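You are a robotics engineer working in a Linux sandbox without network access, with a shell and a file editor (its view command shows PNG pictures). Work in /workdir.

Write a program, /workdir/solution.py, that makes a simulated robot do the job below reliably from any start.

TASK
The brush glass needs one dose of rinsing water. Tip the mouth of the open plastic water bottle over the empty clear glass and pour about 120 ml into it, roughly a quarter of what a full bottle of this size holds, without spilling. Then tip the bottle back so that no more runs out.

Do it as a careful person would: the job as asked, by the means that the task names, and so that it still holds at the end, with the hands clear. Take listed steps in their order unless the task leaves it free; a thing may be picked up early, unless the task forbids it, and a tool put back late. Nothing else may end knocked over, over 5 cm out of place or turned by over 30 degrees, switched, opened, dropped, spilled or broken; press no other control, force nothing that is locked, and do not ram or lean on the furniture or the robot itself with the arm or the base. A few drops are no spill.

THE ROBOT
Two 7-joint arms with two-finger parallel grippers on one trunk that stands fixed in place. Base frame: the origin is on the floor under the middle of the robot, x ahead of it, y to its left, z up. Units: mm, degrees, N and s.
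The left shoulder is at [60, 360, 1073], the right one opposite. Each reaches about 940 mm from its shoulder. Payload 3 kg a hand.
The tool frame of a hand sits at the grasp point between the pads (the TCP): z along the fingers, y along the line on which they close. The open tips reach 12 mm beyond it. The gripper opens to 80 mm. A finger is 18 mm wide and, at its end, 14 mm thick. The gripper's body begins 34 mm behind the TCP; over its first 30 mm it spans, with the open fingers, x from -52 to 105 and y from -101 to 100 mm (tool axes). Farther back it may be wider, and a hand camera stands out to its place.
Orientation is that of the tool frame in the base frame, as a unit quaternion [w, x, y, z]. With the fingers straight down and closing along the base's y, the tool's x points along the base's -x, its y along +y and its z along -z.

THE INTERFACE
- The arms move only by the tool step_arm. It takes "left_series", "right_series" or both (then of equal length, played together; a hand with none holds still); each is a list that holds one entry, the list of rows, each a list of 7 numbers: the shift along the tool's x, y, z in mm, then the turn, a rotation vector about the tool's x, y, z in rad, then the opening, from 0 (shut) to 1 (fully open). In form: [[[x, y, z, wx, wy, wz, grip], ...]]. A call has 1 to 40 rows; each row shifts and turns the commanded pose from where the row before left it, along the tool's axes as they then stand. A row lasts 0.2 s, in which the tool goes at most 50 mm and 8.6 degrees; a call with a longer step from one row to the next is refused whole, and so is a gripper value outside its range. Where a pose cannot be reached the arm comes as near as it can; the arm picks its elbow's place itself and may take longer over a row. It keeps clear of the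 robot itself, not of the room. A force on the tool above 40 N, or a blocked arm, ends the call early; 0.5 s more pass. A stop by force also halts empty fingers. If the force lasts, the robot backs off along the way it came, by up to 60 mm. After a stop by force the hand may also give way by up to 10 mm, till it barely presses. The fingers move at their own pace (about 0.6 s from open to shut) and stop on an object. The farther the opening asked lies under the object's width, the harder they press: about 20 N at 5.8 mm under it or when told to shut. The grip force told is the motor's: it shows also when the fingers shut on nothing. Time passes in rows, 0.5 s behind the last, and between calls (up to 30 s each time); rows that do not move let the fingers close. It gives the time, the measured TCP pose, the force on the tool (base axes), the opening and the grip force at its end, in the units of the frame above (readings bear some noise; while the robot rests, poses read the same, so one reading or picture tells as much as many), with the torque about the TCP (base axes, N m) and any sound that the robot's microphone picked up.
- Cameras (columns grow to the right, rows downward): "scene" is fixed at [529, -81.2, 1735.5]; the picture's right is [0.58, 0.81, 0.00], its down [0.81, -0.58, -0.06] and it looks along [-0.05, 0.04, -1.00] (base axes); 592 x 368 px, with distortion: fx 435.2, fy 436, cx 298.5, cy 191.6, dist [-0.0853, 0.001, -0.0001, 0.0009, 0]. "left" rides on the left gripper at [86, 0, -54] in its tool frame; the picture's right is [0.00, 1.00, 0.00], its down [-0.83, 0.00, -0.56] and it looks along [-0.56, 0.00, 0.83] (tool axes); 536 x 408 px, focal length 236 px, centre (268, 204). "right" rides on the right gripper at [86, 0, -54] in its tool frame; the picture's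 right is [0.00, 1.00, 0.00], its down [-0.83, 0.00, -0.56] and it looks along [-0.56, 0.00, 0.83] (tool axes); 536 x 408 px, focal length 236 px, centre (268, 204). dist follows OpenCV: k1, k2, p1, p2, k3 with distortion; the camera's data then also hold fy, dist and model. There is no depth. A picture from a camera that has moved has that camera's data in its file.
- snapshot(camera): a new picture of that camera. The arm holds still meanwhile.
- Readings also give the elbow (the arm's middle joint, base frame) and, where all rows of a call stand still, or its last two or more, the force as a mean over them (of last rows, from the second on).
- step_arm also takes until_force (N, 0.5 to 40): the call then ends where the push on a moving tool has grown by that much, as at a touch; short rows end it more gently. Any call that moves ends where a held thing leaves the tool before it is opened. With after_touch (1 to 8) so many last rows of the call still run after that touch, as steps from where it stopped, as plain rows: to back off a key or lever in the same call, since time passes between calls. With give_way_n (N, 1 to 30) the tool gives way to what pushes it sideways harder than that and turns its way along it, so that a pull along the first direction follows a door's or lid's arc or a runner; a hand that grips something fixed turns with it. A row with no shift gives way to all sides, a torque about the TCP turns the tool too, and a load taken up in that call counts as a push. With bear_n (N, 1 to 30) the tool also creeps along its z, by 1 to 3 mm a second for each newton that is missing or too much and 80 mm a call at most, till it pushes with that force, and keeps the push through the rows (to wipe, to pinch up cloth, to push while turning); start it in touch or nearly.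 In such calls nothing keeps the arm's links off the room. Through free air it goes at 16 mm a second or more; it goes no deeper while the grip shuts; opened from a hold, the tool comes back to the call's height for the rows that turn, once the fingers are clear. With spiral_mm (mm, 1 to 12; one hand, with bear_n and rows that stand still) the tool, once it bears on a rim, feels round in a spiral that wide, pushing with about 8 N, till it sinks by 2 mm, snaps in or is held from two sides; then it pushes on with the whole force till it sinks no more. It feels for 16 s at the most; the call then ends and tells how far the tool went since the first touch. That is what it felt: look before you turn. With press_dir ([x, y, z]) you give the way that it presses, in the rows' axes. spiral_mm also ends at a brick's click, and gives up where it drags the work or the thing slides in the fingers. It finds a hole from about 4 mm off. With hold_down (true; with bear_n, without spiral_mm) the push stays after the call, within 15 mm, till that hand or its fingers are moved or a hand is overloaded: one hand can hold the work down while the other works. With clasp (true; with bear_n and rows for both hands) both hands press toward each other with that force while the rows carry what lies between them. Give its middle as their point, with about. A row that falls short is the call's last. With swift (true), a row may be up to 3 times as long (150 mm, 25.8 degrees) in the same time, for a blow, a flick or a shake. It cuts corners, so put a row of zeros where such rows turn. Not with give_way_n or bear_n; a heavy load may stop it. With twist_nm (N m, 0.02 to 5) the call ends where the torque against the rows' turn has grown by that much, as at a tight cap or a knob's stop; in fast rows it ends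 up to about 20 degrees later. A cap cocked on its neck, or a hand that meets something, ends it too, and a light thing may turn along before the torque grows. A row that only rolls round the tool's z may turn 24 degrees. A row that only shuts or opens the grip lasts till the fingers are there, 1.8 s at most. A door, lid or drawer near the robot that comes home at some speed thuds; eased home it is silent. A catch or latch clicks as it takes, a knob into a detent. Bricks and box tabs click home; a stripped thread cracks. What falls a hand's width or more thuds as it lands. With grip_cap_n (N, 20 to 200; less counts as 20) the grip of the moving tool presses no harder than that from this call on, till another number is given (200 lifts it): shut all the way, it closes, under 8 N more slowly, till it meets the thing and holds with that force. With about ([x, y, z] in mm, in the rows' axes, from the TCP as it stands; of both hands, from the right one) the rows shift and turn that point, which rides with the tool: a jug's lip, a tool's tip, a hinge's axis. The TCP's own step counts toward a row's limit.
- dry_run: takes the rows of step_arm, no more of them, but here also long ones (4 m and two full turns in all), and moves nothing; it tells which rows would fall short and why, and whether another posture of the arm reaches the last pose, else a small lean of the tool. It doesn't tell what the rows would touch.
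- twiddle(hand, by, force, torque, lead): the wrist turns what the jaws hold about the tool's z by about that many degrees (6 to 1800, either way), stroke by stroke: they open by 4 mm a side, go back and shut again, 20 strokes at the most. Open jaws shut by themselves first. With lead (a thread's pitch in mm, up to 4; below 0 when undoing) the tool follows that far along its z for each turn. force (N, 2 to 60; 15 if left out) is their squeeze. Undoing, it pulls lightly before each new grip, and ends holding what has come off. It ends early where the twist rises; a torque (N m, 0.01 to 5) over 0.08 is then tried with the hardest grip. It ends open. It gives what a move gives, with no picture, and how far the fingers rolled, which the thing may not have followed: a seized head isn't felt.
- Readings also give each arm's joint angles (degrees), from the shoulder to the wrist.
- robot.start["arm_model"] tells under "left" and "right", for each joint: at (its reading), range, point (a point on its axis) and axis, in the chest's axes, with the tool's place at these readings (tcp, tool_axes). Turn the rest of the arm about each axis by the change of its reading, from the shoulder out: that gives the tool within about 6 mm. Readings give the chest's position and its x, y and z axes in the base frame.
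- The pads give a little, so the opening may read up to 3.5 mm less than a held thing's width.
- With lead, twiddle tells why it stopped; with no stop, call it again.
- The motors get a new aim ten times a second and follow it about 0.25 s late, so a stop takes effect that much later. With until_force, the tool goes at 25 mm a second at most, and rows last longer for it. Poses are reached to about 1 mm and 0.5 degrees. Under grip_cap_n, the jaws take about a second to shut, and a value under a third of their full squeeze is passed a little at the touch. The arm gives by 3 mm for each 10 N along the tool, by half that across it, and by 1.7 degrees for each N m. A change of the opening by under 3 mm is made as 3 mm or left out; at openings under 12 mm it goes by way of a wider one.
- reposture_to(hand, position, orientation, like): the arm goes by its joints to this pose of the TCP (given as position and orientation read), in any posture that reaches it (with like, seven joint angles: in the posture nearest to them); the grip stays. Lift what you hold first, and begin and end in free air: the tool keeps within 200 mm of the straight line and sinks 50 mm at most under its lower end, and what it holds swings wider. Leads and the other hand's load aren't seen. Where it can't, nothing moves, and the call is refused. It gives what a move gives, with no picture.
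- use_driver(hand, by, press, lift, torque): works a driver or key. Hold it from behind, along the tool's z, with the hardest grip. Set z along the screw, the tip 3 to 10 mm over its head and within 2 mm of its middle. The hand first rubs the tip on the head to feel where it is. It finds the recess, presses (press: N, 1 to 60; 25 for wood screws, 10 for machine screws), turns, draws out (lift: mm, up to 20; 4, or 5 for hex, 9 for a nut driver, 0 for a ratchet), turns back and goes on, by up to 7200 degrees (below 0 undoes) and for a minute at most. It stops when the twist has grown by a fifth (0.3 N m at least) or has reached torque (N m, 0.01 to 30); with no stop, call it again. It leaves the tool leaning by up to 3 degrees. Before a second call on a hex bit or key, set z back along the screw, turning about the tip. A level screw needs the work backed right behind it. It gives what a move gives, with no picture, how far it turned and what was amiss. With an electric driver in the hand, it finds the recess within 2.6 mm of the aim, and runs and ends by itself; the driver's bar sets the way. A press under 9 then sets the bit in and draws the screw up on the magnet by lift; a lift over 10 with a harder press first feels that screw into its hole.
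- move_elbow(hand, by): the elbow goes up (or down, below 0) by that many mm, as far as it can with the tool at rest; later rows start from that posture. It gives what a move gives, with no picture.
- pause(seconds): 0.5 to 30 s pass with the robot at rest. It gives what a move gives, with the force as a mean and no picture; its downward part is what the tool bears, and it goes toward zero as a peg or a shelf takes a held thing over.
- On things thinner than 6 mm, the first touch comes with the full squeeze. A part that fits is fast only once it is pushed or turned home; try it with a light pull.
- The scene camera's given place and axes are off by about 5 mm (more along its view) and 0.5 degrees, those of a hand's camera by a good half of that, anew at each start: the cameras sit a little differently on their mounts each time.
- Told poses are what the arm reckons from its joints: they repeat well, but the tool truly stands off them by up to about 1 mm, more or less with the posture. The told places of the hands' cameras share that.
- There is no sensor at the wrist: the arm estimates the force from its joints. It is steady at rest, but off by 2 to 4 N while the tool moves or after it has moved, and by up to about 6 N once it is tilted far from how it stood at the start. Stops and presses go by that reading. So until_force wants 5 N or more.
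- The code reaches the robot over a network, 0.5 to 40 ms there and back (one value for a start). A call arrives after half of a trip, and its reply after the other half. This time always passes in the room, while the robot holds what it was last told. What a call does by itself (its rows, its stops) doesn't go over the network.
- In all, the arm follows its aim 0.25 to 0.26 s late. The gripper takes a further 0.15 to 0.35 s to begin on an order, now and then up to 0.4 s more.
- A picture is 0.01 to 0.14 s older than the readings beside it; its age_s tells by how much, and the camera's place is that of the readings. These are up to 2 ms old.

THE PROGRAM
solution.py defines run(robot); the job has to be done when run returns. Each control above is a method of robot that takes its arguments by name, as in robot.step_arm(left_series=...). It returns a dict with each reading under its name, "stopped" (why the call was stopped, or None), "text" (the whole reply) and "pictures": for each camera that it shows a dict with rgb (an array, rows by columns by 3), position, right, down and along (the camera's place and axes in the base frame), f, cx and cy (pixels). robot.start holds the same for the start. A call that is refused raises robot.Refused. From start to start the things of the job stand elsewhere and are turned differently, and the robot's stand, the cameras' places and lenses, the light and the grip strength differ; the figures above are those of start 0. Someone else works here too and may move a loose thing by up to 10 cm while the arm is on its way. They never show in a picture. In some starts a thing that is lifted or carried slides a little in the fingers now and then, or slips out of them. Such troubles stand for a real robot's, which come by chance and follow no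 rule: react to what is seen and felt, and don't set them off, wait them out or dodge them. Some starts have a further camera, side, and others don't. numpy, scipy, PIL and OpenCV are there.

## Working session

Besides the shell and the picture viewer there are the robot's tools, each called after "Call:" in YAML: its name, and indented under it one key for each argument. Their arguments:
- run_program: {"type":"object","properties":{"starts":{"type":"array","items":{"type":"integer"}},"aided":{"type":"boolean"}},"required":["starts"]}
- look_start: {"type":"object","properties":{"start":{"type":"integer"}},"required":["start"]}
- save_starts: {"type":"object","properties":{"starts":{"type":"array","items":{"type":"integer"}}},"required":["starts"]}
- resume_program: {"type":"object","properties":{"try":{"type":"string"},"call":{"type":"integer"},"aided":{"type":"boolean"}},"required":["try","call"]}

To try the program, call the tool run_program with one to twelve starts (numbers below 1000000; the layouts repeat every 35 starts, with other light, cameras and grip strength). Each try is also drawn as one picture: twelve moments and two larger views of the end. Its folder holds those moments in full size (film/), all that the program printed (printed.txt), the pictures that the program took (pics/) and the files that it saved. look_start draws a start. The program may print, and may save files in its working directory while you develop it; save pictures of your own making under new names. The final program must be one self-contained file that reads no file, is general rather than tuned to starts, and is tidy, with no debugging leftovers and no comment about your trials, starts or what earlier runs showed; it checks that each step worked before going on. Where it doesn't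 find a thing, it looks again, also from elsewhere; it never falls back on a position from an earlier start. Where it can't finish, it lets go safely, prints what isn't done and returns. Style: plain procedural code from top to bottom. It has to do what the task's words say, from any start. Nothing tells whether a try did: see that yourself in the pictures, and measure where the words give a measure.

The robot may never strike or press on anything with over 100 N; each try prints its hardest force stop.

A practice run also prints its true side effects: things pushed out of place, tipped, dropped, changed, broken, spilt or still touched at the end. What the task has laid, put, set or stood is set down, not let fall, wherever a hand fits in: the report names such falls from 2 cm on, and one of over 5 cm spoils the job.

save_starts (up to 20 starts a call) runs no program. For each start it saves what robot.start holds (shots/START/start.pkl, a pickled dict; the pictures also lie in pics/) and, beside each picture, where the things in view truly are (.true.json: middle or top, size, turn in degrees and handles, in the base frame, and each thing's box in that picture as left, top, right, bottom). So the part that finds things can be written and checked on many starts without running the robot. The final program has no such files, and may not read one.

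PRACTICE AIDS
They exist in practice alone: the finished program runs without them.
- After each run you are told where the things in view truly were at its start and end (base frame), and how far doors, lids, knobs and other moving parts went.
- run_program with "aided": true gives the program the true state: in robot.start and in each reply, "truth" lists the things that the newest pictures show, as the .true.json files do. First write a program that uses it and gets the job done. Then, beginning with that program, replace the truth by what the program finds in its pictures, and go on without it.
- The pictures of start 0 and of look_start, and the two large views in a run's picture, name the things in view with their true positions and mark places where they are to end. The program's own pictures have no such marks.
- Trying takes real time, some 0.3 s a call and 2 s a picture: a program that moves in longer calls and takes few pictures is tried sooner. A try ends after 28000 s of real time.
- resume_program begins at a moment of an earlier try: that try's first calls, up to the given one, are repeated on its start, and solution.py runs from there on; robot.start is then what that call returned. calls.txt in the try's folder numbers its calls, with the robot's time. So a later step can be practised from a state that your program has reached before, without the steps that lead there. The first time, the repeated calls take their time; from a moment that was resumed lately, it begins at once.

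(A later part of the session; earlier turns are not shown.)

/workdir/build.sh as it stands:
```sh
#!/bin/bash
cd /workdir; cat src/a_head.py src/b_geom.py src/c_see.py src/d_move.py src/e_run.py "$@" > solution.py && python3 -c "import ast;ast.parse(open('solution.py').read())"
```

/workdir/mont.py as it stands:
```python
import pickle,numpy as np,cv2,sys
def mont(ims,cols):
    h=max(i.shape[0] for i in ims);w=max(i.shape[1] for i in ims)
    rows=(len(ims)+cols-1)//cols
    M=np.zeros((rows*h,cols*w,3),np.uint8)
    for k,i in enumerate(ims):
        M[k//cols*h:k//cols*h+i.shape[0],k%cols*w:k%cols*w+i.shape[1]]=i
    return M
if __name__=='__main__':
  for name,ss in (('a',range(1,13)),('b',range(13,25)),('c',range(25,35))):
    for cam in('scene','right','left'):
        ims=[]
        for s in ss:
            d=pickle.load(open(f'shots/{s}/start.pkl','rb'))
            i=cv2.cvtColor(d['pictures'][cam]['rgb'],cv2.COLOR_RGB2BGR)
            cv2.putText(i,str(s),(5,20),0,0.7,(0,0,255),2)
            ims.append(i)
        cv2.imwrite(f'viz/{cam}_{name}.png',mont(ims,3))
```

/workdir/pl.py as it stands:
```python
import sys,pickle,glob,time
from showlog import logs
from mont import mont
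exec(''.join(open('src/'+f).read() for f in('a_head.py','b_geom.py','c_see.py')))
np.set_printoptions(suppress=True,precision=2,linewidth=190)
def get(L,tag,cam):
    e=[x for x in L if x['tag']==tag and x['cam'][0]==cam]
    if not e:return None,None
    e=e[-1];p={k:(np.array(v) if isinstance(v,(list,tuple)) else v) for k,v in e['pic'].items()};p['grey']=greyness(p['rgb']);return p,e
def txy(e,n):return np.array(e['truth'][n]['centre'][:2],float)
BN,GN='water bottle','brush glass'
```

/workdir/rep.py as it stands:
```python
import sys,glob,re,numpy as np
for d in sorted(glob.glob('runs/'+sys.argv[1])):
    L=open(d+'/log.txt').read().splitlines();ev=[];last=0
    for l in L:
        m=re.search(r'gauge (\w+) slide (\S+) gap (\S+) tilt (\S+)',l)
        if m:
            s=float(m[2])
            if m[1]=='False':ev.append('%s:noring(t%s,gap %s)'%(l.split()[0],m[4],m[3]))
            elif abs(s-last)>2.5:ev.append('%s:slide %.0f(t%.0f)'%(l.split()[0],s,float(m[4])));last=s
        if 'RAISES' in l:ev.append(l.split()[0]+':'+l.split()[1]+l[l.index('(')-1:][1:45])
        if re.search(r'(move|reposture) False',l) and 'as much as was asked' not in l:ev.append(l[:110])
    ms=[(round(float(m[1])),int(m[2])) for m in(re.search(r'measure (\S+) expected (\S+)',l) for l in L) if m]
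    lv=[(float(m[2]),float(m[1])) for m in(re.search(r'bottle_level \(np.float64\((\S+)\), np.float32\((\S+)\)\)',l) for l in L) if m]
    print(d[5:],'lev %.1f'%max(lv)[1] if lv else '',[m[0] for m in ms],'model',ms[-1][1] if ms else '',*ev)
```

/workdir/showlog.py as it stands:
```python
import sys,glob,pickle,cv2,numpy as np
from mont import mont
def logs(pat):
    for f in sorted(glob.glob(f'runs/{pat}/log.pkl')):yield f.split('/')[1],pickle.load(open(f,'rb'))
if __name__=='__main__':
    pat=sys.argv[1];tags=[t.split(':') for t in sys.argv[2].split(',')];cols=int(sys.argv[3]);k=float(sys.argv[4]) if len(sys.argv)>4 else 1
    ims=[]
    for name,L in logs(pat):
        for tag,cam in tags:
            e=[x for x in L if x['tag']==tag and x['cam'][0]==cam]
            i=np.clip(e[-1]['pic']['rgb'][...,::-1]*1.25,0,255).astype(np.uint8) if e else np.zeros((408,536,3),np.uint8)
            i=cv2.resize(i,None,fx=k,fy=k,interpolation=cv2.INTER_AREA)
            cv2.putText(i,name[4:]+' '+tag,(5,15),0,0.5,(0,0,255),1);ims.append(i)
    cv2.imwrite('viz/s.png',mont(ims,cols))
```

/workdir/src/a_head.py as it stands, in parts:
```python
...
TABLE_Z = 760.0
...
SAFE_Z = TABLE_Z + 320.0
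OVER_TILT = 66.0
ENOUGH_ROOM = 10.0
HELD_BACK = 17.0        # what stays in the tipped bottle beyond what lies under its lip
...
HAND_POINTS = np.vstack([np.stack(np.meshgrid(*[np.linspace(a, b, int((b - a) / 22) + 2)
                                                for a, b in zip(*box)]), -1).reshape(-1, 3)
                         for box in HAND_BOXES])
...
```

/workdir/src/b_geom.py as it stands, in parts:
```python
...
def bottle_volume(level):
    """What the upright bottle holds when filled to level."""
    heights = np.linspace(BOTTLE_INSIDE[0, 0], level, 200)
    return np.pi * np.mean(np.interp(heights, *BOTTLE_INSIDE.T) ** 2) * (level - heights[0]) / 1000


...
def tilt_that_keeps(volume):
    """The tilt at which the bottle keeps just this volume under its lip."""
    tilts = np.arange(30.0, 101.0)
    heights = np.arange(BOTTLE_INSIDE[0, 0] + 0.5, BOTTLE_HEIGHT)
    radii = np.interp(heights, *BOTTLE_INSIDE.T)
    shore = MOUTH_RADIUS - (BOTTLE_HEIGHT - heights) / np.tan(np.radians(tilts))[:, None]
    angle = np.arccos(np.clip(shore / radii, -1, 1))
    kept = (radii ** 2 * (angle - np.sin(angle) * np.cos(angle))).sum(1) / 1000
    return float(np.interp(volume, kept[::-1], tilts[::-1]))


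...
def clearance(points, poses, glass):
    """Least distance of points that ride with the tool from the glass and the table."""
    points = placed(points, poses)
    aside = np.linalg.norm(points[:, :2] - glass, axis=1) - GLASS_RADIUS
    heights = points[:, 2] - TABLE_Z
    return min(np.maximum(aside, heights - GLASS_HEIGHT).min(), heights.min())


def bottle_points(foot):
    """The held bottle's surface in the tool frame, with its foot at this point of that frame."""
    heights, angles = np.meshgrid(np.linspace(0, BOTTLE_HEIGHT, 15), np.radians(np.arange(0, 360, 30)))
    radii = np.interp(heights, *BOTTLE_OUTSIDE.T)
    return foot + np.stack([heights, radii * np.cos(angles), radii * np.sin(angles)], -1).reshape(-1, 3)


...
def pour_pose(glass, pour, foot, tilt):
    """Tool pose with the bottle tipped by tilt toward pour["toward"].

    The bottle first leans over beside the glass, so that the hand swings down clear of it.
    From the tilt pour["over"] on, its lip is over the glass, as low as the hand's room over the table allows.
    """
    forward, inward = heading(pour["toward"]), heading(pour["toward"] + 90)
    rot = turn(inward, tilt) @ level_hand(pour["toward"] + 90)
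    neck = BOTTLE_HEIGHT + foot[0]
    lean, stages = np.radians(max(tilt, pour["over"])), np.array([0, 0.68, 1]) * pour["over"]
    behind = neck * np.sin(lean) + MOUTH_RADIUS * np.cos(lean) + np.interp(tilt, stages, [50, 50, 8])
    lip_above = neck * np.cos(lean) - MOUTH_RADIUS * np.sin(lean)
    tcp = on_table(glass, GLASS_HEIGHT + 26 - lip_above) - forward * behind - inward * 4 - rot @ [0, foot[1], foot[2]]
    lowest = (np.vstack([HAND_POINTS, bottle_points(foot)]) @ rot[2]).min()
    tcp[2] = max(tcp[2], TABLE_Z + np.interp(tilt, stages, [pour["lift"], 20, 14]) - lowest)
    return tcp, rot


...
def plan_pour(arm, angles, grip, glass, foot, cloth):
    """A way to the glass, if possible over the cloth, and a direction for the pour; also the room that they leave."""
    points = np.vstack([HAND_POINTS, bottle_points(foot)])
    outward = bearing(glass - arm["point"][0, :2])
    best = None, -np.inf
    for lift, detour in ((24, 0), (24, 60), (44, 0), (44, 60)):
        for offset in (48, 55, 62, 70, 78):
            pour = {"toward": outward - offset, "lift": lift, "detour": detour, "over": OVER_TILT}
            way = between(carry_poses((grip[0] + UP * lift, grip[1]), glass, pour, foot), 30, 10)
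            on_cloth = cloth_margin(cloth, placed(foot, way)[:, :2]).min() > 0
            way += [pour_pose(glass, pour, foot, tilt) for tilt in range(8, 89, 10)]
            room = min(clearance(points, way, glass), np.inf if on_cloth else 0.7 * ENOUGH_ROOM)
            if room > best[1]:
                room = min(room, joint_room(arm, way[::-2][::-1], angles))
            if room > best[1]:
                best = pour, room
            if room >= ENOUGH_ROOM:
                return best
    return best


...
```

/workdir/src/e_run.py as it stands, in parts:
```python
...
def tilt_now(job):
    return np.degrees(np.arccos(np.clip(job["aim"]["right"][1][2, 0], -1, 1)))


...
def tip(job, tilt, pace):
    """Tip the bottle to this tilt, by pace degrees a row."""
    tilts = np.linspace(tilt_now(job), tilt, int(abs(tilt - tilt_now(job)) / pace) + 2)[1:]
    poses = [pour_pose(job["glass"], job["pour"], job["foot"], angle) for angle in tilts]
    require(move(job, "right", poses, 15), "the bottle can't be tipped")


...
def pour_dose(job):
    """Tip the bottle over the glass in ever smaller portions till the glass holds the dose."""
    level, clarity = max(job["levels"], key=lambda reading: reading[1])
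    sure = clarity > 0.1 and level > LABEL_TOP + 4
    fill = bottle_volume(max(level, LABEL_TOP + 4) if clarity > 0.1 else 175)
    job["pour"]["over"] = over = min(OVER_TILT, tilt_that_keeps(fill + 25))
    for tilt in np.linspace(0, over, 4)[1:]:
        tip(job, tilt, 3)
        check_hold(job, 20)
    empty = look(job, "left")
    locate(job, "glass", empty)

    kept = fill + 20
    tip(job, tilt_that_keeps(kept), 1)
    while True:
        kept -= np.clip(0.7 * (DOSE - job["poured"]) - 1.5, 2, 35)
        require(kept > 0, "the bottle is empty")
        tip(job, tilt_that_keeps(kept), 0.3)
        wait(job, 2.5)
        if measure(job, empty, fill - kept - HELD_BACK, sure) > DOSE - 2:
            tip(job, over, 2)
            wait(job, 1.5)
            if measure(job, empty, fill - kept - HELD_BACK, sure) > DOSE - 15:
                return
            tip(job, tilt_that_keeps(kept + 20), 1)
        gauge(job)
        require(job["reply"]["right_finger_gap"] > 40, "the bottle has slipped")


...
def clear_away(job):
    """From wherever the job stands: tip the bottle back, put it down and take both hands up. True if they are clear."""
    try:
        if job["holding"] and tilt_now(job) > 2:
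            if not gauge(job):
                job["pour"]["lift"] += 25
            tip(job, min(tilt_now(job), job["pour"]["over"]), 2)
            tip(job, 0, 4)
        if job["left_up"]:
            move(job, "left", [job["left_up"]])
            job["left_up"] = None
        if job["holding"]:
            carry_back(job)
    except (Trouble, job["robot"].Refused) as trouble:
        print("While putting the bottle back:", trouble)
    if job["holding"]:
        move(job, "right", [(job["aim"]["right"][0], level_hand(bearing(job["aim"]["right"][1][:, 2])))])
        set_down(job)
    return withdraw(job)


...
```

```bash
cd /workdir && python3 rep.py '012_*'; cut -c1-170 runs/012_start3018/log.txt | grep -v 'find_ring\|bottle_level'; cat pics.py
```

```text
012_start3000 lev 139.2 [1, 37, 61, 91, 108, 122, 121] model 128 RAISES:INJECT(  kind 1) 35.0:pour_dose('the bottle has slipped')
012_start3004 lev 138.8 [4, 34, 63, 98, 119, 118] model 117 RAISES:INJECT(  kind 1) 25.5:slide 24(t0) 25.5:bring_to_glass('the bottle has slid in the fingers') 54.2:slide 1(t0) 59.6:slide 4(t0) 70.9:slide 6(t0) 79.7:pour_dose('the bottle has slipped') 132.1:slide 0(t0)
012_start3009 lev 139.0 [1, 24, 54, 87, 109, 126, 124] model 130 RAISES:INJECT(  kind 1) 43.0:pour_dose('the bottle has slipped') 99.2:slide 26(t0) 99.2:bring_to_glass('the bottle has slid in the fingers') 128.6:slide 0(t0) 136.4:slide 4(t0)
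012_start3013 lev 139.2 [1, 36, 67, 92, 118, 130, 126] model 123 RAISES:INJECT(  kind 1) 34.7:pour_dose('the bottle has slipped')
012_start3018 lev 139.5 [1, 1, 1, 1, 1, 1, 1, 1, 187, 181] model 278 RAISES:INJECT(  kind 0)
012_start3023 lev 140.2 [4, 22, 55, 87, 103, 122, 115] model 136 RAISES:INJECT(  kind 1) 38.2:pour_dose('the bottle has slipped')
   4.2 #2 search (array([643.9, 259. ]), np.float32(1.7851071)) bottle
   4.2 #2 search (array([851.3,  28.7]), np.float32(2.4184697)) glass
   4.2 #2 survey None 
RAISES INJECT (  kind 0)
   4.2 #2 plan_grip {'yaw': np.float64(76.66892112072235), 'height': 118.0, 'posture': array([ -2.8,  27.1,  41. , 108.1, 116.6,  45.3,  31.8])} 
  10.8 #3 search (array([645.4, 247. ]), np.float32(0.7595778)) bottle
  10.8 #3 plan_grip {'yaw': np.float64(76.035355225557), 'height': 118.0, 'posture': array([ -4.4,  25.9,  41.3, 109.9, 117.1,  46.1,  31.5])} 
  12.2 #4 search (array([645.4, 246. ]), np.float32(0.72103393)) bottle
  12.2 #6 search (array([851.9,  32.3]), np.float32(1.4739105)) glass
  14.1 #7 search (array([644.9, 244.5]), np.float32(0.56967103)) bottle
  14.1 #9 search (array([852.1,  32.7]), np.float32(1.5358577)) glass
  19.4 #11 set_fingers None 0.0 None gap 61.6 force 21.7 at [644.8, 241.1, 878.6]
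  19.4 #12 gauge True slide 0.3 gap 61.6 tilt 0.0
  19.4 #12 take_bottle None 
  19.4 #12 plan_watch True 
  22.9 #13 gauge True slide 0.3 gap 61.2 tilt 0.0
  22.9 #14 search (array([852.3,  36.7]), np.float32(0.77028894)) glass
  24.2 #15 gauge True slide 0.3 gap 61.2 tilt 0.0
  24.2 #16 search (array([852.8,  36.7]), np.float32(0.78948736)) glass
  25.5 #17 gauge True slide 0.3 gap 61.2 tilt 0.0
  25.5 #18 search (array([852.3,  36.7]), np.float32(0.81369746)) glass
  26.9 #19 gauge True slide 0.4 gap 61.2 tilt 0.0
  26.9 #20 search (array([852.8,  36.7]), np.float32(0.79524326)) glass
  28.2 #21 gauge True slide 0.4 gap 61.2 tilt 0.0
  28.2 #22 search (array([852.8,  36.7]), np.float32(0.77476203)) glass
  29.5 #23 gauge True slide 0.4 gap 61.2 tilt 0.0
  29.5 #24 search (array([852.8,  36.7]), np.float32(0.76593834)) glass
  30.4 #25 gauge True slide 0.4 gap 61.2 tilt 0.0
  32.0 #26 search (array([851.3,  38.7]), np.float32(0.9143288)) glass
  32.0 #26 bring_to_glass None 
  33.9 #27 gauge True slide 0.4 gap 61.2 tilt 10.0
  35.2 #28 gauge True slide 0.3 gap 61.2 tilt 20.0
  36.6 #29 gauge True slide 0.3 gap 61.2 tilt 30.0
  36.6 #30 search (array([863.3,  41.7]), np.float32(0.77157015)) glass
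  68.8 #31 search (array([871.3,  47.2]), np.float32(0.8084898)) glass
  68.8 #31 glass_level None 
  68.8 #31 measure 1 expected -2 tilt 69.22
  68.8 #32 gauge True slide 0.3 gap 61.2 tilt 69.2
  76.2 #33 search (array([870.8,  47.7]), np.float32(0.8289781)) glass
  76.2 #33 glass_level None 
  76.2 #33 measure 1 expected 33 tilt 74.53
  76.2 #34 gauge True slide 0.4 gap 61.2 tilt 74.5
  82.2 #35 search (array([871.3,  47.7]), np.float32(0.8490517)) glass
  82.2 #35 glass_level None 
  82.2 #35 measure 1 expected 68 tilt 77.54
  82.2 #36 gauge True slide 0.4 gap 61.2 tilt 77.5
  87.4 #37 search (array([872.3,  46.2]), np.float32(0.40937436)) glass
  87.4 #37 glass_level None 
  87.4 #37 measure 1 expected 103 tilt 79.58
  87.4 #38 gauge True slide 0.4 gap 61.2 tilt 79.6
  92.4 #39 search (array([871.3,  47.2]), np.float32(0.43804854)) glass
  92.4 #39 glass_level None 
  92.4 #39 measure 1 expected 138 tilt 81.27
  92.4 #40 gauge True slide 0.4 gap 61.2 tilt 81.3
  97.4 #41 search (array([870.8,  48.2]), np.float32(0.45483455)) glass
  97.4 #41 glass_level None 
  97.4 #41 measure 1 expected 173 tilt 82.84
  97.4 #42 gauge True slide 0.4 gap 61.2 tilt 82.8
 102.4 #43 search (array([871.3,  47.7]), np.float32(0.42916036)) glass
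 102.4 #43 glass_level None 
 102.4 #43 measure 1 expected 208 tilt 84.36
 102.4 #44 gauge True slide 0.4 gap 61.2 tilt 84.4
 107.2 #45 search (array([870.3,  48.7]), np.float32(0.34772885)) glass
 107.2 #45 glass_level None 
 107.2 #45 measure 1 expected 243 tilt 85.85
 107.2 #46 gauge True slide 0.3 gap 61.2 tilt 85.8
 112.0 #47 search (array([868.8,  53.2]), np.float32(0.3320585)) glass
 112.0 #47 glass_level 60.3 
 112.0 #47 measure 186.86871916863169 expected 278 tilt 87.34
 120.6 #48 search (array([872.3,  46.2]), np.float32(0.3654887)) glass
 120.6 #48 glass_level 58.8 
 120.6 #48 measure 180.83515353672024 expected 278 tilt 30.00
 120.6 #48 pour_dose None 
 120.6 #49 gauge True slide 0.4 gap 61.2 tilt 30.0
 125.5 #50 gauge True slide 0.5 gap 61.2 tilt 0.0
 126.7 #51 gauge True slide 0.4 gap 61.2 tilt 0.0
 127.5 #52 gauge True slide 0.4 gap 61.2 tilt 0.0
 128.7 #53 gauge True slide 0.4 gap 61.2 tilt 0.0
 129.8 #54 gauge True slide 0.4 gap 61.2 tilt 0.0
 131.0 #55 gauge True slide 0.4 gap 61.2 tilt 0.0
 132.2 #56 gauge True slide 0.4 gap 61.2 tilt 0.0
 133.4 #56 carry_back None 
 136.3 #56 move False right stopped in row 8 (right hand): the force on the tool changed by as much as was asked; the commanded pose now lies on the row's line, as far al
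 136.3 #57 gauge True slide 0.3 gap 61.2 tilt 0.0
 137.7 #57 set_fingers None 1.0 None gap 80.0 force 0.0 at [644.7, 241.1, 878.8]
 137.7 #57 set_down None 
 141.8 #57 withdraw True 
from pl import *
L=next(logs(sys.argv[1]))[1];ims=[]
for n in map(int,sys.argv[2].split(',')):
    e=L[n];i=np.clip(e['pic']['rgb'][...,::-1]*1.2,0,255).astype(np.uint8);cv2.putText(i,e['tag']+' '+e['cam'],(5,15),0,0.5,(0,0,255),1)
    ims.append(cv2.copyMakeBorder(i,0,408-i.shape[0],0,0,0)[:,:536] if e['cam']!='scene' else cv2.resize(i,(536,408)))
cv2.imwrite('viz/s.png',mont(ims,3))
```

View /workdir/runs/012_start3018/film.png

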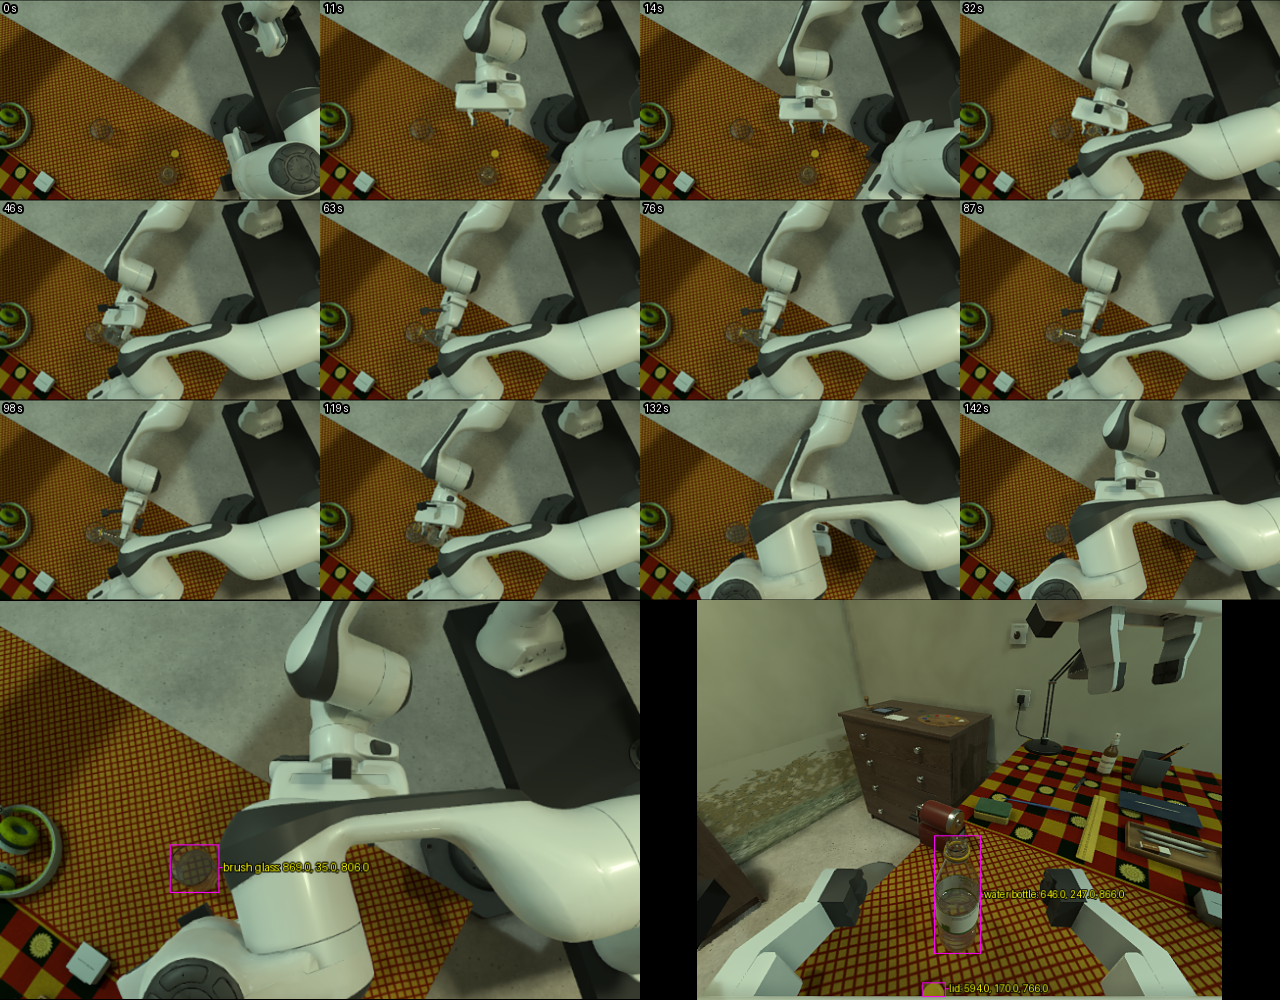

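```bash
cd /workdir && cat > t_over.py <<'E'
from pl import *
g=np.array([800.,0]);
for lev in (100,117,130,140,145,150,155,160,165,170,175,185):
    fill=bottle_volume(lev);over=min(OVER_TILT,tilt_that_keeps(fill+25));out=[]
    for h in (118,122,138):
        foot=np.array([-h,0,4.]);pour=dict(toward=0,lift=24,detour=0,over=over)
        way=[pour_pose(g,pour,foot,t) for t in np.arange(0,92,2)]
        t0=tilt_that_keeps(fill);tcp,rot=pour_pose(g,pour,foot,t0);lip=tcp+rot@(foot+[213,0,0])-rot[:,1]*11*np.sign(rot[2,1])
        out.append('hand %.0f bottle %.0f lip h %.0f x %.0f |'%(clearance(HAND_POINTS,way,g),clearance(bottle_points(foot),way,g),lip[2]-TABLE_Z-92,lip[0]-800))
    print(lev,'%.0f ml start %.0f over %.0f'%(fill,tilt_that_keeps(fill),over),*out)
E
python3 t_over.py; python3 pics.py 012_start3018 26,29,30,31,39,47
```

```text
100 305 ml start 83 over 66 hand 14 bottle 12 lip h 27 x -8 | hand 14 bottle 12 lip h 27 x -8 | hand 6 bottle 11 lip h 26 x -8 |
117 358 ml start 80 over 66 hand 14 bottle 12 lip h 31 x -8 | hand 14 bottle 12 lip h 31 x -8 | hand 6 bottle 11 lip h 28 x -8 |
130 398 ml start 78 over 66 hand 14 bottle 12 lip h 35 x -8 | hand 14 bottle 12 lip h 34 x -8 | hand 6 bottle 11 lip h 31 x -8 |
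140 427 ml start 76 over 66 hand 14 bottle 12 lip h 38 x -8 | hand 14 bottle 12 lip h 37 x -8 | hand 6 bottle 11 lip h 34 x -8 |
145 440 ml start 75 over 66 hand 14 bottle 12 lip h 40 x -8 | hand 14 bottle 12 lip h 39 x -8 | hand 6 bottle 11 lip h 35 x -8 |
150 452 ml start 73 over 66 hand 14 bottle 12 lip h 43 x -8 | hand 14 bottle 12 lip h 41 x -8 | hand 6 bottle 11 lip h 37 x -8 |
155 462 ml start 72 over 66 hand 14 bottle 12 lip h 45 x -8 | hand 14 bottle 12 lip h 43 x -8 | hand 6 bottle 11 lip h 38 x -8 |
160 471 ml start 70 over 63 hand 14 bottle 12 lip h 47 x -8 | hand 12 bottle 12 lip h 46 x -8 | hand 3 bottle 11 lip h 40 x -8 |
165 479 ml start 69 over 58 hand 8 bottle 12 lip h 49 x -8 | hand 6 bottle 12 lip h 48 x -8 | hand -5 bottle 11 lip h 42 x -8 |
170 486 ml start 67 over 30 hand -11 bottle 10 lip h 51 x -8 | hand -9 bottle 10 lip h 50 x -8 | hand -12 bottle 10 lip h 43 x -8 |
175 491 ml start 65 over 30 hand -11 bottle 10 lip h 53 x -8 | hand -9 bottle 10 lip h 52 x -8 | hand -12 bottle 10 lip h 45 x -8 |
185 499 ml start 61 over 30 hand -11 bottle 10 lip h 57 x -8 | hand -9 bottle 10 lip h 56 x -8 | hand -12 bottle 10 lip h 48 x -8 |
```

View /workdir/viz/s.png

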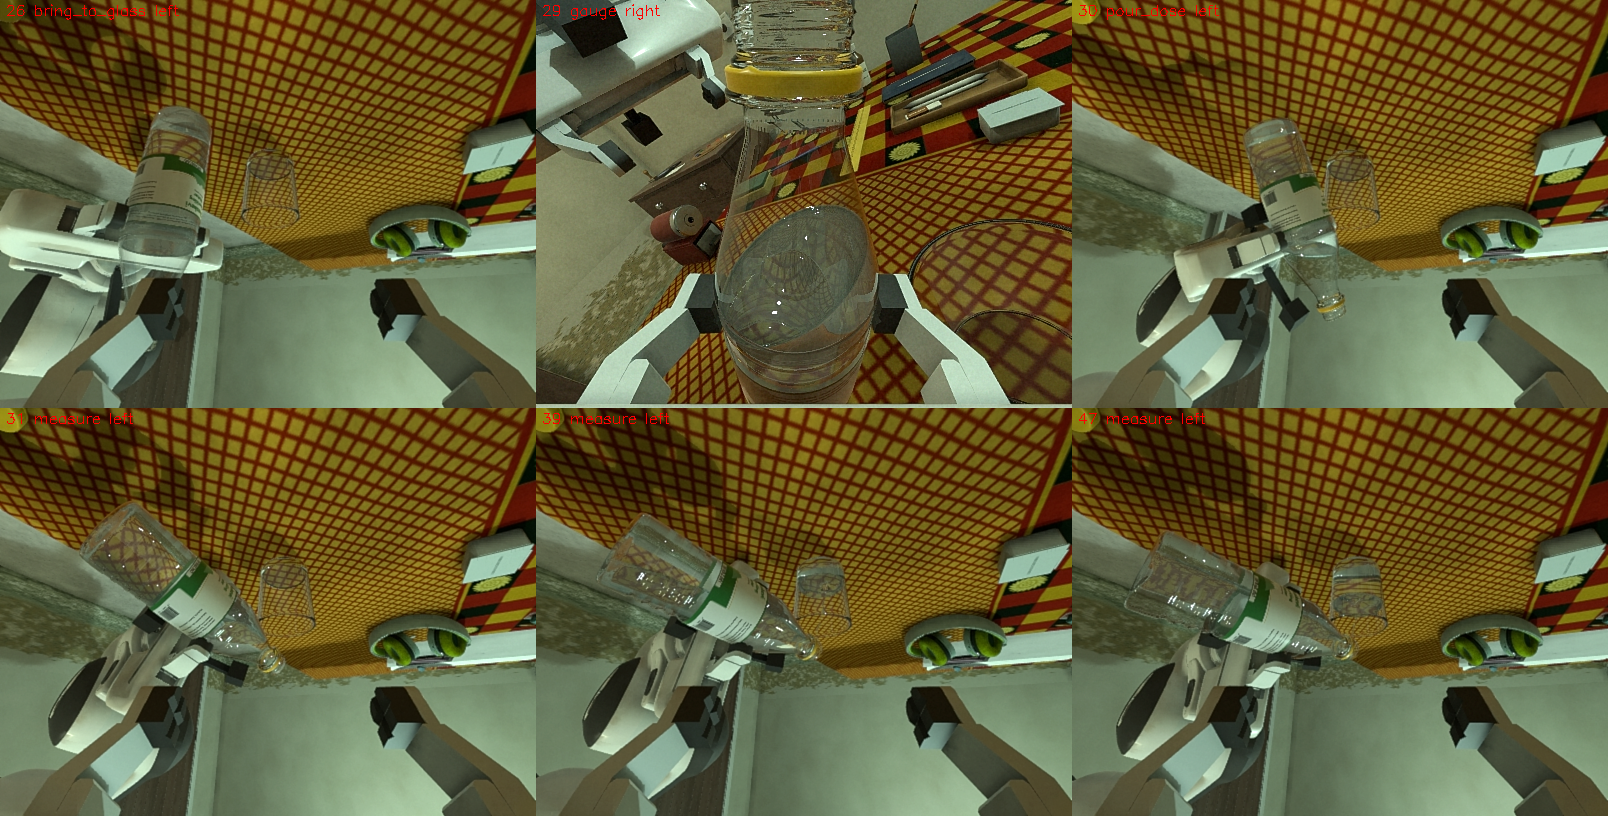

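```bash
cd /workdir && python3 - <<'E'
def sub(f,a,b):
    s=open(f).read();assert s.count(a)==1,(f,a,s.count(a));open(f,'w').write(s.replace(a,b))
sub('src/a_head.py','OVER_TILT = 66.0\n','OVER_TILT = 66.0        # the lip is over the glass from this tilt on, and nothing runs out yet\n')
sub('src/b_geom.py','''    """The tilt at which the bottle keeps just this volume under its lip."""
    tilts = np.arange(30.0, 101.0)''','''    """The tilt, OVER_TILT at least, at which the bottle keeps just this volume under its lip."""
    tilts = np.arange(OVER_TILT, 101)''')
sub('src/b_geom.py','From the tilt pour["over"] on, its lip','From OVER_TILT on, its lip')
sub('src/b_geom.py','np.radians(max(tilt, pour["over"])), np.array([0, 0.68, 1]) * pour["over"]','np.radians(max(tilt, OVER_TILT)), [0, 45, OVER_TILT]')
sub('src/b_geom.py',', "detour": detour, "over": OVER_TILT}',', "detour": detour}')
sub('src/e_run.py','''    job["pour"]["over"] = over = min(OVER_TILT, tilt_that_keeps(fill + 25))
    for tilt in np.linspace(0, over, 4)[1:]:''','''    for tilt in np.linspace(0, OVER_TILT, 4)[1:]:''')
sub('src/e_run.py','tip(job, over, 2)','tip(job, OVER_TILT, 2)')
sub('src/e_run.py','min(tilt_now(job), job["pour"]["over"])','min(tilt_now(job), OVER_TILT)')
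E
grep -n '"over"\| over\b' src/[b-e]*.py | grep -v '"""'; 
cat > t_over.py <<'E'
from pl import *
g=np.array([800.,0]);pour=dict(toward=0,lift=24,detour=0)
for h in (118,122,130,138,142):
    foot=np.array([-h,0,4.]);way=[pour_pose(g,pour,foot,t) for t in np.arange(0,101,1)]
    out=[]
    for t in (56,61,66,76,83,90):
        tcp,rot=pour_pose(g,pour,foot,t);lip=tcp+rot@(foot+[213,0,0])-rot[:,1]*11*np.sign(rot[2,1]);out.append('t%d h%.0f x%.0f'%(t,lip[2]-852,lip[0]-800))
    print(h,'hand %.0f bottle %.0f'%(clearance(HAND_POINTS,way,g),clearance(bottle_points(foot),way,g)),out)
print([round(tilt_that_keeps(v),1) for v in (520,500,480,450,400,300,100,10)])
E
python3 t_over.py; grep -h bottle_level runs/01*/log.txt | wc -l; for d in runs/00[89]* runs/01*; do grep -h bottle_level $d/log.txt | sed -E 's/.*float32\(([-0-9.e]+)\).*/\1/' | sort -g | tail -1; done | sort -g | head -4
cat > src/z_inj2.py <<'E'


# ---- development: faults put in on purpose
_st = {}
_survey, _gauge, _pour_dose = survey, gauge, pour_dose
def gauge(job):
    if len(job['trail']) >= 4 and _st.setdefault('n', 0) < 2:
        _st['n'] += 1
        return False
    return _gauge(job)
def pour_dose(job):
    job['levels'] = [(150, 0.05)]
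    _pour_dose(job)
E
./build.sh src/z_dev.py src/z_inj2.py
```

```text
src/b_geom.py:147:    The bottle first leans over beside the glass, so that the hand swings down clear of it.
src/b_geom.py:148:    From OVER_TILT on, its lip is over the glass, as low as the hand's room over the table allows.
src/e_run.py:95:        require(reposture(job, "right", way[0], grip["posture"]), "the hand can't get over the bottle")
118 hand 14 bottle 12 ['t56 h65 x-34', 't61 h59 x-21', 't66 h52 x-8', 't76 h38 x-8', 't83 h26 x-8', 't90 h26 x-8']
122 hand 14 bottle 12 ['t56 h63 x-34', 't61 h57 x-21', 't66 h51 x-8', 't76 h37 x-8', 't83 h26 x-8', 't90 h26 x-8']
130 hand 10 bottle 11 ['t56 h59 x-33', 't61 h53 x-20', 't66 h47 x-8', 't76 h35 x-8', 't83 h26 x-8', 't90 h26 x-8']
138 hand 6 bottle 11 ['t56 h59 x-33', 't61 h50 x-20', 't66 h44 x-8', 't76 h34 x-8', 't83 h26 x-8', 't90 h26 x-8']
142 hand 2 bottle 11 ['t56 h59 x-32', 't61 h48 x-20', 't66 h43 x-8', 't76 h33 x-8', 't83 h26 x-8', 't90 h26 x-8']
[66.0, 66.0, 68.3, 73.5, 78.0, 82.9, 91.7, 98.7]
360
0.24597904
0.2544698
0.256979
0.25943512
```

Call:
run_program:
  starts: [3018,3026,3030,3035,3047]

```text
start 3018: the program ran to its end; ended at 144 s after 142 calls; force stops 0; side effects: none; picture: runs/013_start3018/film.png
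truly, at the start (base frame, mm): water bottle middle [646.0, 247.0, 866.0], turned 135.0 degrees; brush glass middle [849.0, 26.0, 806.0], turned 14.0 degrees; sharpener crank middle [610.0, 521.0, 811.0], turned to 0.0 degrees (shut 0.0, open 360.0); lid middle [594.0, 170.0, 766.0], turned -45.0 degrees; shavings tray middle [672.0, 459.0, 783.0], turned -45.0 degrees
truly, at the end (base frame, mm): water bottle middle [647.0, 247.0, 866.0], turned 134.0 degrees; brush glass middle [849.0, 26.0, 806.0], turned 14.0 degrees; lid middle [594.0, 170.0, 766.0], turned -45.0 degrees
truly, parts that move: sharpener crank turns from 0 (shut) to 360 (open) degrees: 0 at the start, 0 to 0 on the way, 0 at the end; eraser case lid turns from 0 (shut) to 120 (open) degrees: -0 at the start, -0 to -0 on the way, -0 at the end
Stopped: the bottle has slipped
Poured about 116 ml and put the bottle down.

start 3026: the program ran to its end; ended at 213 s after 208 calls; force stops 0; side effects: none; picture: runs/013_start3026/film.png
truly, at the start (base frame, mm): water bottle middle [683.0, 102.0, 866.0], turned -86.0 degrees; brush glass middle [743.0, -108.0, 806.0], turned -43.0 degrees; lid middle [523.0, 170.0, 766.0], turned -45.0 degrees
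truly, at the end (base frame, mm): water bottle middle [680.0, 98.0, 866.0], turned -79.0 degrees; brush glass middle [743.0, -108.0, 806.0], turned -43.0 degrees; lid middle [523.0, 170.0, 766.0], turned -45.0 degrees
truly, parts that move: eraser case lid turns from 0 (shut) to 120 (open) degrees: -0 at the start, -0 to -0 on the way, -0 at the end; sharpener crank turns from 0 (shut) to 360 (open) degrees: 0 at the start, 0 to 0 on the way, 0 at the end
Stopped: the bottle has slid in the fingers
Stopped: the bottle has slipped
Stopped: the bottle has slid in the fingers
Poured about 121 ml and put the bottle down.

start 3030: the program ran to its end; ended at 236 s after 231 calls; force stops 0; side effects: none; picture: runs/013_start3030/film.png
truly, at the start (base frame, mm): water bottle middle [546.0, 112.0, 866.0], turned 72.0 degrees; brush glass middle [823.0, 4.0, 806.0], turned -3.0 degrees; sharpener crank middle [610.0, 521.0, 811.0], turned to 0.0 degrees (shut 0.0, open 360.0); shavings tray middle [672.0, 459.0, 783.0], turned -45.0 degrees; lid middle [594.0, 170.0, 766.0], turned -45.0 degrees
truly, at the end (base frame, mm): water bottle middle [547.0, 111.0, 866.0], turned 80.0 degrees; brush glass middle [823.0, 4.0, 806.0], turned -3.0 degrees; lid middle [594.0, 170.0, 766.0], turned -45.0 degrees
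truly, parts that move: sharpener crank turns from 0 (shut) to 360 (open) degrees: 0 at the start, 0 to 0 on the way, 0 at the end; eraser case lid turns from 0 (shut) to 120 (open) degrees: -0 at the start, -0 to -0 on the way, -0 at the end
Stopped: the bottle has slid in the fingers
Stopped: the bottle has slipped
Stopped: the bottle has slipped
Stopped: the bottle has slid in the fingers
Poured about 123 ml and put the bottle down.

start 3035: the program ran to its end; ended at 101 s after 90 calls; force stops 0; side effects: none; picture: runs/013_start3035/film.png
truly, at the start (base frame, mm): water bottle middle [646.0, -88.0, 866.0], turned -134.0 degrees; brush glass middle [744.0, -171.0, 806.0], turned 3.0 degrees; lid middle [523.0, 99.0, 766.0], turned -45.0 degrees
truly, at the end (base frame, mm): water bottle middle [646.0, -89.0, 866.0], turned -131.0 degrees; brush glass middle [744.0, -171.0, 806.0], turned 3.0 degrees; lid middle [523.0, 99.0, 766.0], turned -45.0 degrees
truly, parts that move: sharpener crank turns from 0 (shut) to 360 (open) degrees: 0 at the start, 0 to 0 on the way, 0 at the end; eraser case lid turns from 0 (shut) to 120 (open) degrees: -0 at the start, -0 to -0 on the way, -0 at the end
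Poured about 125 ml and put the bottle down.

start 3047: the program ran to its end; ended at 137 s after 135 calls; force stops 0; side effects: none; picture: runs/013_start3047/film.png
truly, at the start (base frame, mm): water bottle middle [758.0, 129.0, 866.0], turned -162.0 degrees; brush glass middle [799.0, -32.0, 806.0], turned 165.0 degrees; sharpener crank middle [610.0, 522.0, 811.0], turned to 0.0 degrees (shut 0.0, open 360.0); lid middle [594.0, 170.0, 766.0], turned -45.0 degrees; shavings tray middle [672.0, 459.0, 783.0], turned -45.0 degrees
truly, at the end (base frame, mm): water bottle middle [757.0, 127.0, 866.0], turned -160.0 degrees; brush glass middle [799.0, -32.0, 806.0], turned 165.0 degrees; lid middle [594.0, 170.0, 766.0], turned -45.0 degrees
truly, parts that move: sharpener crank turns from 0 (shut) to 360 (open) degrees: 0 at the start, 0 to 0 on the way, 0 at the end; eraser case lid turns from 0 (shut) to 120 (open) degrees: -0 at the start, -0 to -0 on the way, -0 at the end
Stopped: the bottle has slipped
Poured about 124 ml and put the bottle down.
```

```bash
cd /workdir && python3 rep.py '013_*'; python3 left.py '01[23]_*'; echo; cut -c1-130 runs/013_start3030/log.txt | grep -v 'find_ring\|search\|bottle_level\|plan_\|None $' | head -60
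```

```text
013_start3018 lev 139.5 [1, 1, 4, 30, 59, 87, 110, 121, 116] model 200 27.0:bring_to_glass('the bottle has slipped')
013_start3026 lev 139.0 [1, 1, 4, 32, 62, 91, 112, 122, 121] model 196 24.0:slide 21(t0) 24.0:bring_to_glass('the bottle has slid in the fingers') 54.1:slide 0(t0) 59.8:bring_to_glass('the bottle has slipped') 93.0:slide 21(t0) 93.0:bring_to_glass('the bottle has slid in the fingers') 101.4:slide 28(t0) 126.9:slide -1(t0)
013_start3030 lev 140.0 [1, 1, 4, 30, 58, 87, 107, 126, 123] model 202 24.1:slide 24(t0) 24.1:bring_to_glass('the bottle has slid in the fingers') 52.7:slide 0(t0) 56.3:bring_to_glass('the bottle has slipped') 89.7:noring(t0.0,gap 60.2) 89.7:bring_to_glass('the bottle has slipped') 89.7:noring(t0.0,gap 60.2) 91.6:noring(t0.0,gap 60.2) 121.3:slide 24(t0) 121.3:bring_to_glass('the bottle has slid in the fingers') 149.1:slide 1(t0)
013_start3035 lev 140.0 [1, 1, 1, 33, 58, 87, 110, 126, 125] model 200
013_start3047 lev 140.2 [1, 1, 1, 27, 63, 93, 118, 125, 124] model 192 25.8:bring_to_glass('the bottle has slipped')
3000 111.4 100.1 119 | 3004 111.0 100.3 117 | 3009 112.5 99.0 125 | 3013 111.5 96.2 131 | 3018 112.1 87.6 160 | 3023 113.0 101.8 118 | 3018 112.3 101.2 118 | 3026 111.0 99.0 121 | 3030 113.3 100.1 125 | 3035 112.5 99.3 125 | 3047 109.6 105.1 98 | 
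  18.8 #11 set_fingers None 0.0 None gap 60.5 force 34.7 at [544.8, 107.1, 877.8]
  18.8 #12 gauge True slide -0.4 gap 60.5 tilt 0.0
  21.9 #13 gauge True slide -0.3 gap 60.5 tilt 0.0
  24.1 #15 gauge True slide 24.5 gap 59.5 tilt 0.0
  24.1 bring_to_glass RAISES Trouble('the bottle has slid in the fingers')
  24.1 #16 gauge True slide 24.5 gap 59.5 tilt 0.0
  26.0 #16 move False right stopped in row 2 (right hand): the force on the tool changed by as much as was asked; the commanded po
  26.0 #17 gauge True slide 24.5 gap 59.5 tilt 0.3
  27.8 #17 set_fingers None 1.0 None gap 80.0 force 0.1 at [580.3, 94.3, 904.3]
  31.7 #17 withdraw True 
  52.7 #29 set_fingers None 0.0 None gap 60.5 force 34.9 at [576.4, 93.9, 878.5]
  52.7 #30 gauge True slide 0.2 gap 60.5 tilt 0.0
  55.0 #31 gauge True slide 0.2 gap 60.5 tilt 0.0
  56.3 bring_to_glass RAISES Trouble('the bottle has slipped')
  59.2 #32 move False right stopped in row 8 (right hand): the force on the tool changed by as much as was asked; the commanded po
  59.2 #33 gauge True slide 0.1 gap 60.5 tilt 0.2
  60.4 #33 set_fingers None 1.0 None gap 80.0 force 0.0 at [613.7, 79.1, 878.5]
  64.5 #33 withdraw True 
  85.9 #45 set_fingers None 0.0 None gap 60.5 force 34.9 at [613.3, 80.3, 878.9]
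  85.9 #46 gauge True slide 0.9 gap 60.5 tilt 0.0
  89.7 #47 gauge False slide 0.9 gap 60.2 tilt 0.0
  89.7 bring_to_glass RAISES Trouble('the bottle has slipped')
  89.7 #48 gauge False slide 0.9 gap 60.2 tilt 0.0
  91.6 #48 move False right stopped in row 2 (right hand): the force on the tool changed by as much as was asked; the commanded po
  91.6 #49 gauge False slide 0.9 gap 60.2 tilt 0.0
  92.9 #49 set_fingers None 1.0 None gap 80.0 force 0.2 at [613.2, 79.5, 902.4]
  96.9 #49 withdraw True 
 117.4 #61 set_fingers None 0.0 None gap 60.2 force 34.9 at [613.1, 78.0, 878.1]
 117.4 #62 gauge True slide 0.2 gap 60.2 tilt 0.0
 121.3 #63 gauge True slide 24.5 gap 59.8 tilt 0.0
 121.3 bring_to_glass RAISES Trouble('the bottle has slid in the fingers')
 121.3 #64 gauge True slide 24.5 gap 59.8 tilt 0.0
 123.2 #64 move False right stopped in row 2 (right hand): the force on the tool changed by as much as was asked; the commanded po
 123.2 #65 gauge True slide 24.5 gap 59.8 tilt 0.0
 125.0 #65 set_fingers None 1.0 None gap 79.7 force 0.0 at [613.6, 77.5, 902.9]
 128.9 #65 withdraw True 
 149.1 #77 set_fingers None 0.0 None gap 60.5 force 34.9 at [613.6, 77.9, 878.6]
 149.1 #78 gauge True slide 0.6 gap 60.5 tilt 0.0
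 151.4 #79 gauge True slide 0.6 gap 60.2 tilt 0.0
 152.6 #81 gauge True slide 0.7 gap 60.2 tilt 0.0
 153.9 #83 gauge True slide 0.7 gap 60.2 tilt 0.0
 154.8 #85 gauge True slide 0.7 gap 60.2 tilt 0.0
 158.6 #87 gauge True slide 0.6 gap 60.5 tilt 22.0
 161.0 #88 gauge True slide 0.6 gap 60.5 tilt 44.0
 163.1 #89 gauge True slide 0.3 gap 60.5 tilt 66.0
 169.8 #91 measure 1 expected -2 tilt 69.22
 169.8 #92 gauge True slide 0.5 gap 60.5 tilt 69.2
 177.0 #93 measure 1 expected 33 tilt 74.53
 177.0 #94 gauge True slide 1.0 gap 60.2 tilt 74.5
 182.9 #95 glass_level 11.8 
 182.9 #95 measure 3.5305798539004605 expected 68 tilt 77.54
 182.9 #96 gauge True slide 1.0 gap 60.2 tilt 77.5
 188.0 #97 glass_level 19.3 
 188.0 #97 measure 30.3253122102562 expected 103 tilt 79.58
 188.0 #98 gauge True slide 1.0 gap 60.2 tilt 79.6
 192.9 #99 glass_level 26.8 
 192.9 #99 measure 57.68077388128422 expected 138 tilt 81.27
 192.9 #100 gauge True slide 1.0 gap 60.2 tilt 81.3
 197.8 #101 glass_level 34.8 
 197.8 #101 measure 87.48458888776521 expected 173 tilt 82.84
```

View /workdir/viz/s.png

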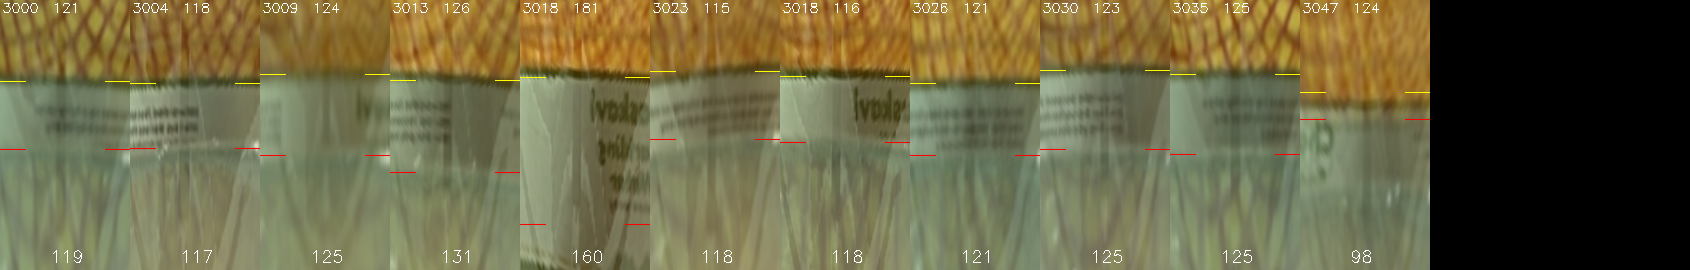

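```bash
cd /workdir && cut -c1-130 runs/013_start3026/log.txt | grep -v 'find_ring\|search\|bottle_level\|plan_\|None $' | sed -n 17,42p; cut -c1-130 runs/012_start3009/log.txt | grep -v 'find_ring\|search\|bottle_level\|plan_\|None $' | grep -B4 'slid in'; python3 pics.py 013_start3030 46,47,63
```

```text
  64.1 #33 set_fingers None 1.0 None gap 80.0 force 0.1 at [653.4, 39.2, 880.0]
  68.2 #33 withdraw True 
  88.4 #45 set_fingers None 0.0 None gap 59.2 force 36.3 at [651.5, 36.9, 878.6]
  88.4 #46 gauge True slide 0.4 gap 59.2 tilt 0.0
  93.0 #47 gauge True slide 20.7 gap 58.7 tilt 0.0
  93.0 bring_to_glass RAISES Trouble('the bottle has slid in the fingers')
  93.0 #48 gauge True slide 20.7 gap 58.7 tilt 0.0
  94.0 #49 gauge True slide 23.0 gap 58.7 tilt 0.0
  95.0 #50 gauge True slide 21.9 gap 58.7 tilt 0.0
  96.1 #51 gauge True slide 21.5 gap 58.7 tilt 0.0
  97.3 #52 gauge True slide 22.6 gap 58.7 tilt 0.0
 101.4 #52 move False right stopped in row 7 (right hand): the force on the tool changed by as much as was asked; the commanded po
 101.4 #53 gauge True slide 28.5 gap 56.4 tilt 0.1
 102.8 #53 set_fingers None 1.0 None gap 80.0 force 0.1 at [681.3, 97.2, 905.6]
 106.7 #53 withdraw True 
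 126.9 #65 set_fingers None 0.0 None gap 58.4 force 36.8 at [678.3, 94.8, 877.5]
 126.9 #66 gauge True slide -0.6 gap 58.4 tilt 0.0
 130.2 #67 gauge True slide -0.6 gap 58.5 tilt 0.0
 131.5 #69 gauge True slide -0.7 gap 58.4 tilt 0.0
 132.9 #71 gauge True slide -0.6 gap 58.4 tilt 0.0
 134.2 #73 gauge True slide -0.6 gap 58.4 tilt 0.0
 135.5 #75 gauge True slide -0.6 gap 58.4 tilt 0.0
 136.4 #77 gauge True slide -0.6 gap 58.4 tilt 0.0
 140.1 #79 gauge True slide -0.7 gap 58.4 tilt 22.0
 142.3 #80 gauge True slide -0.8 gap 58.5 tilt 44.0
 144.5 #81 gauge True slide -0.9 gap 58.5 tilt 66.0
  92.5 #59 set_fingers None 0.0 None gap 58.7 force 33.6 at [605.2, 122.5, 877.9]
  92.5 #60 gauge True slide 0.1 gap 58.7 tilt 0.0
  97.0 #61 gauge True slide 0.0 gap 58.7 tilt 0.0
  99.2 #63 gauge True slide 25.5 gap 57.5 tilt 0.0
  99.2 bring_to_glass RAISES Trouble('the bottle has slid in the fingers')
```

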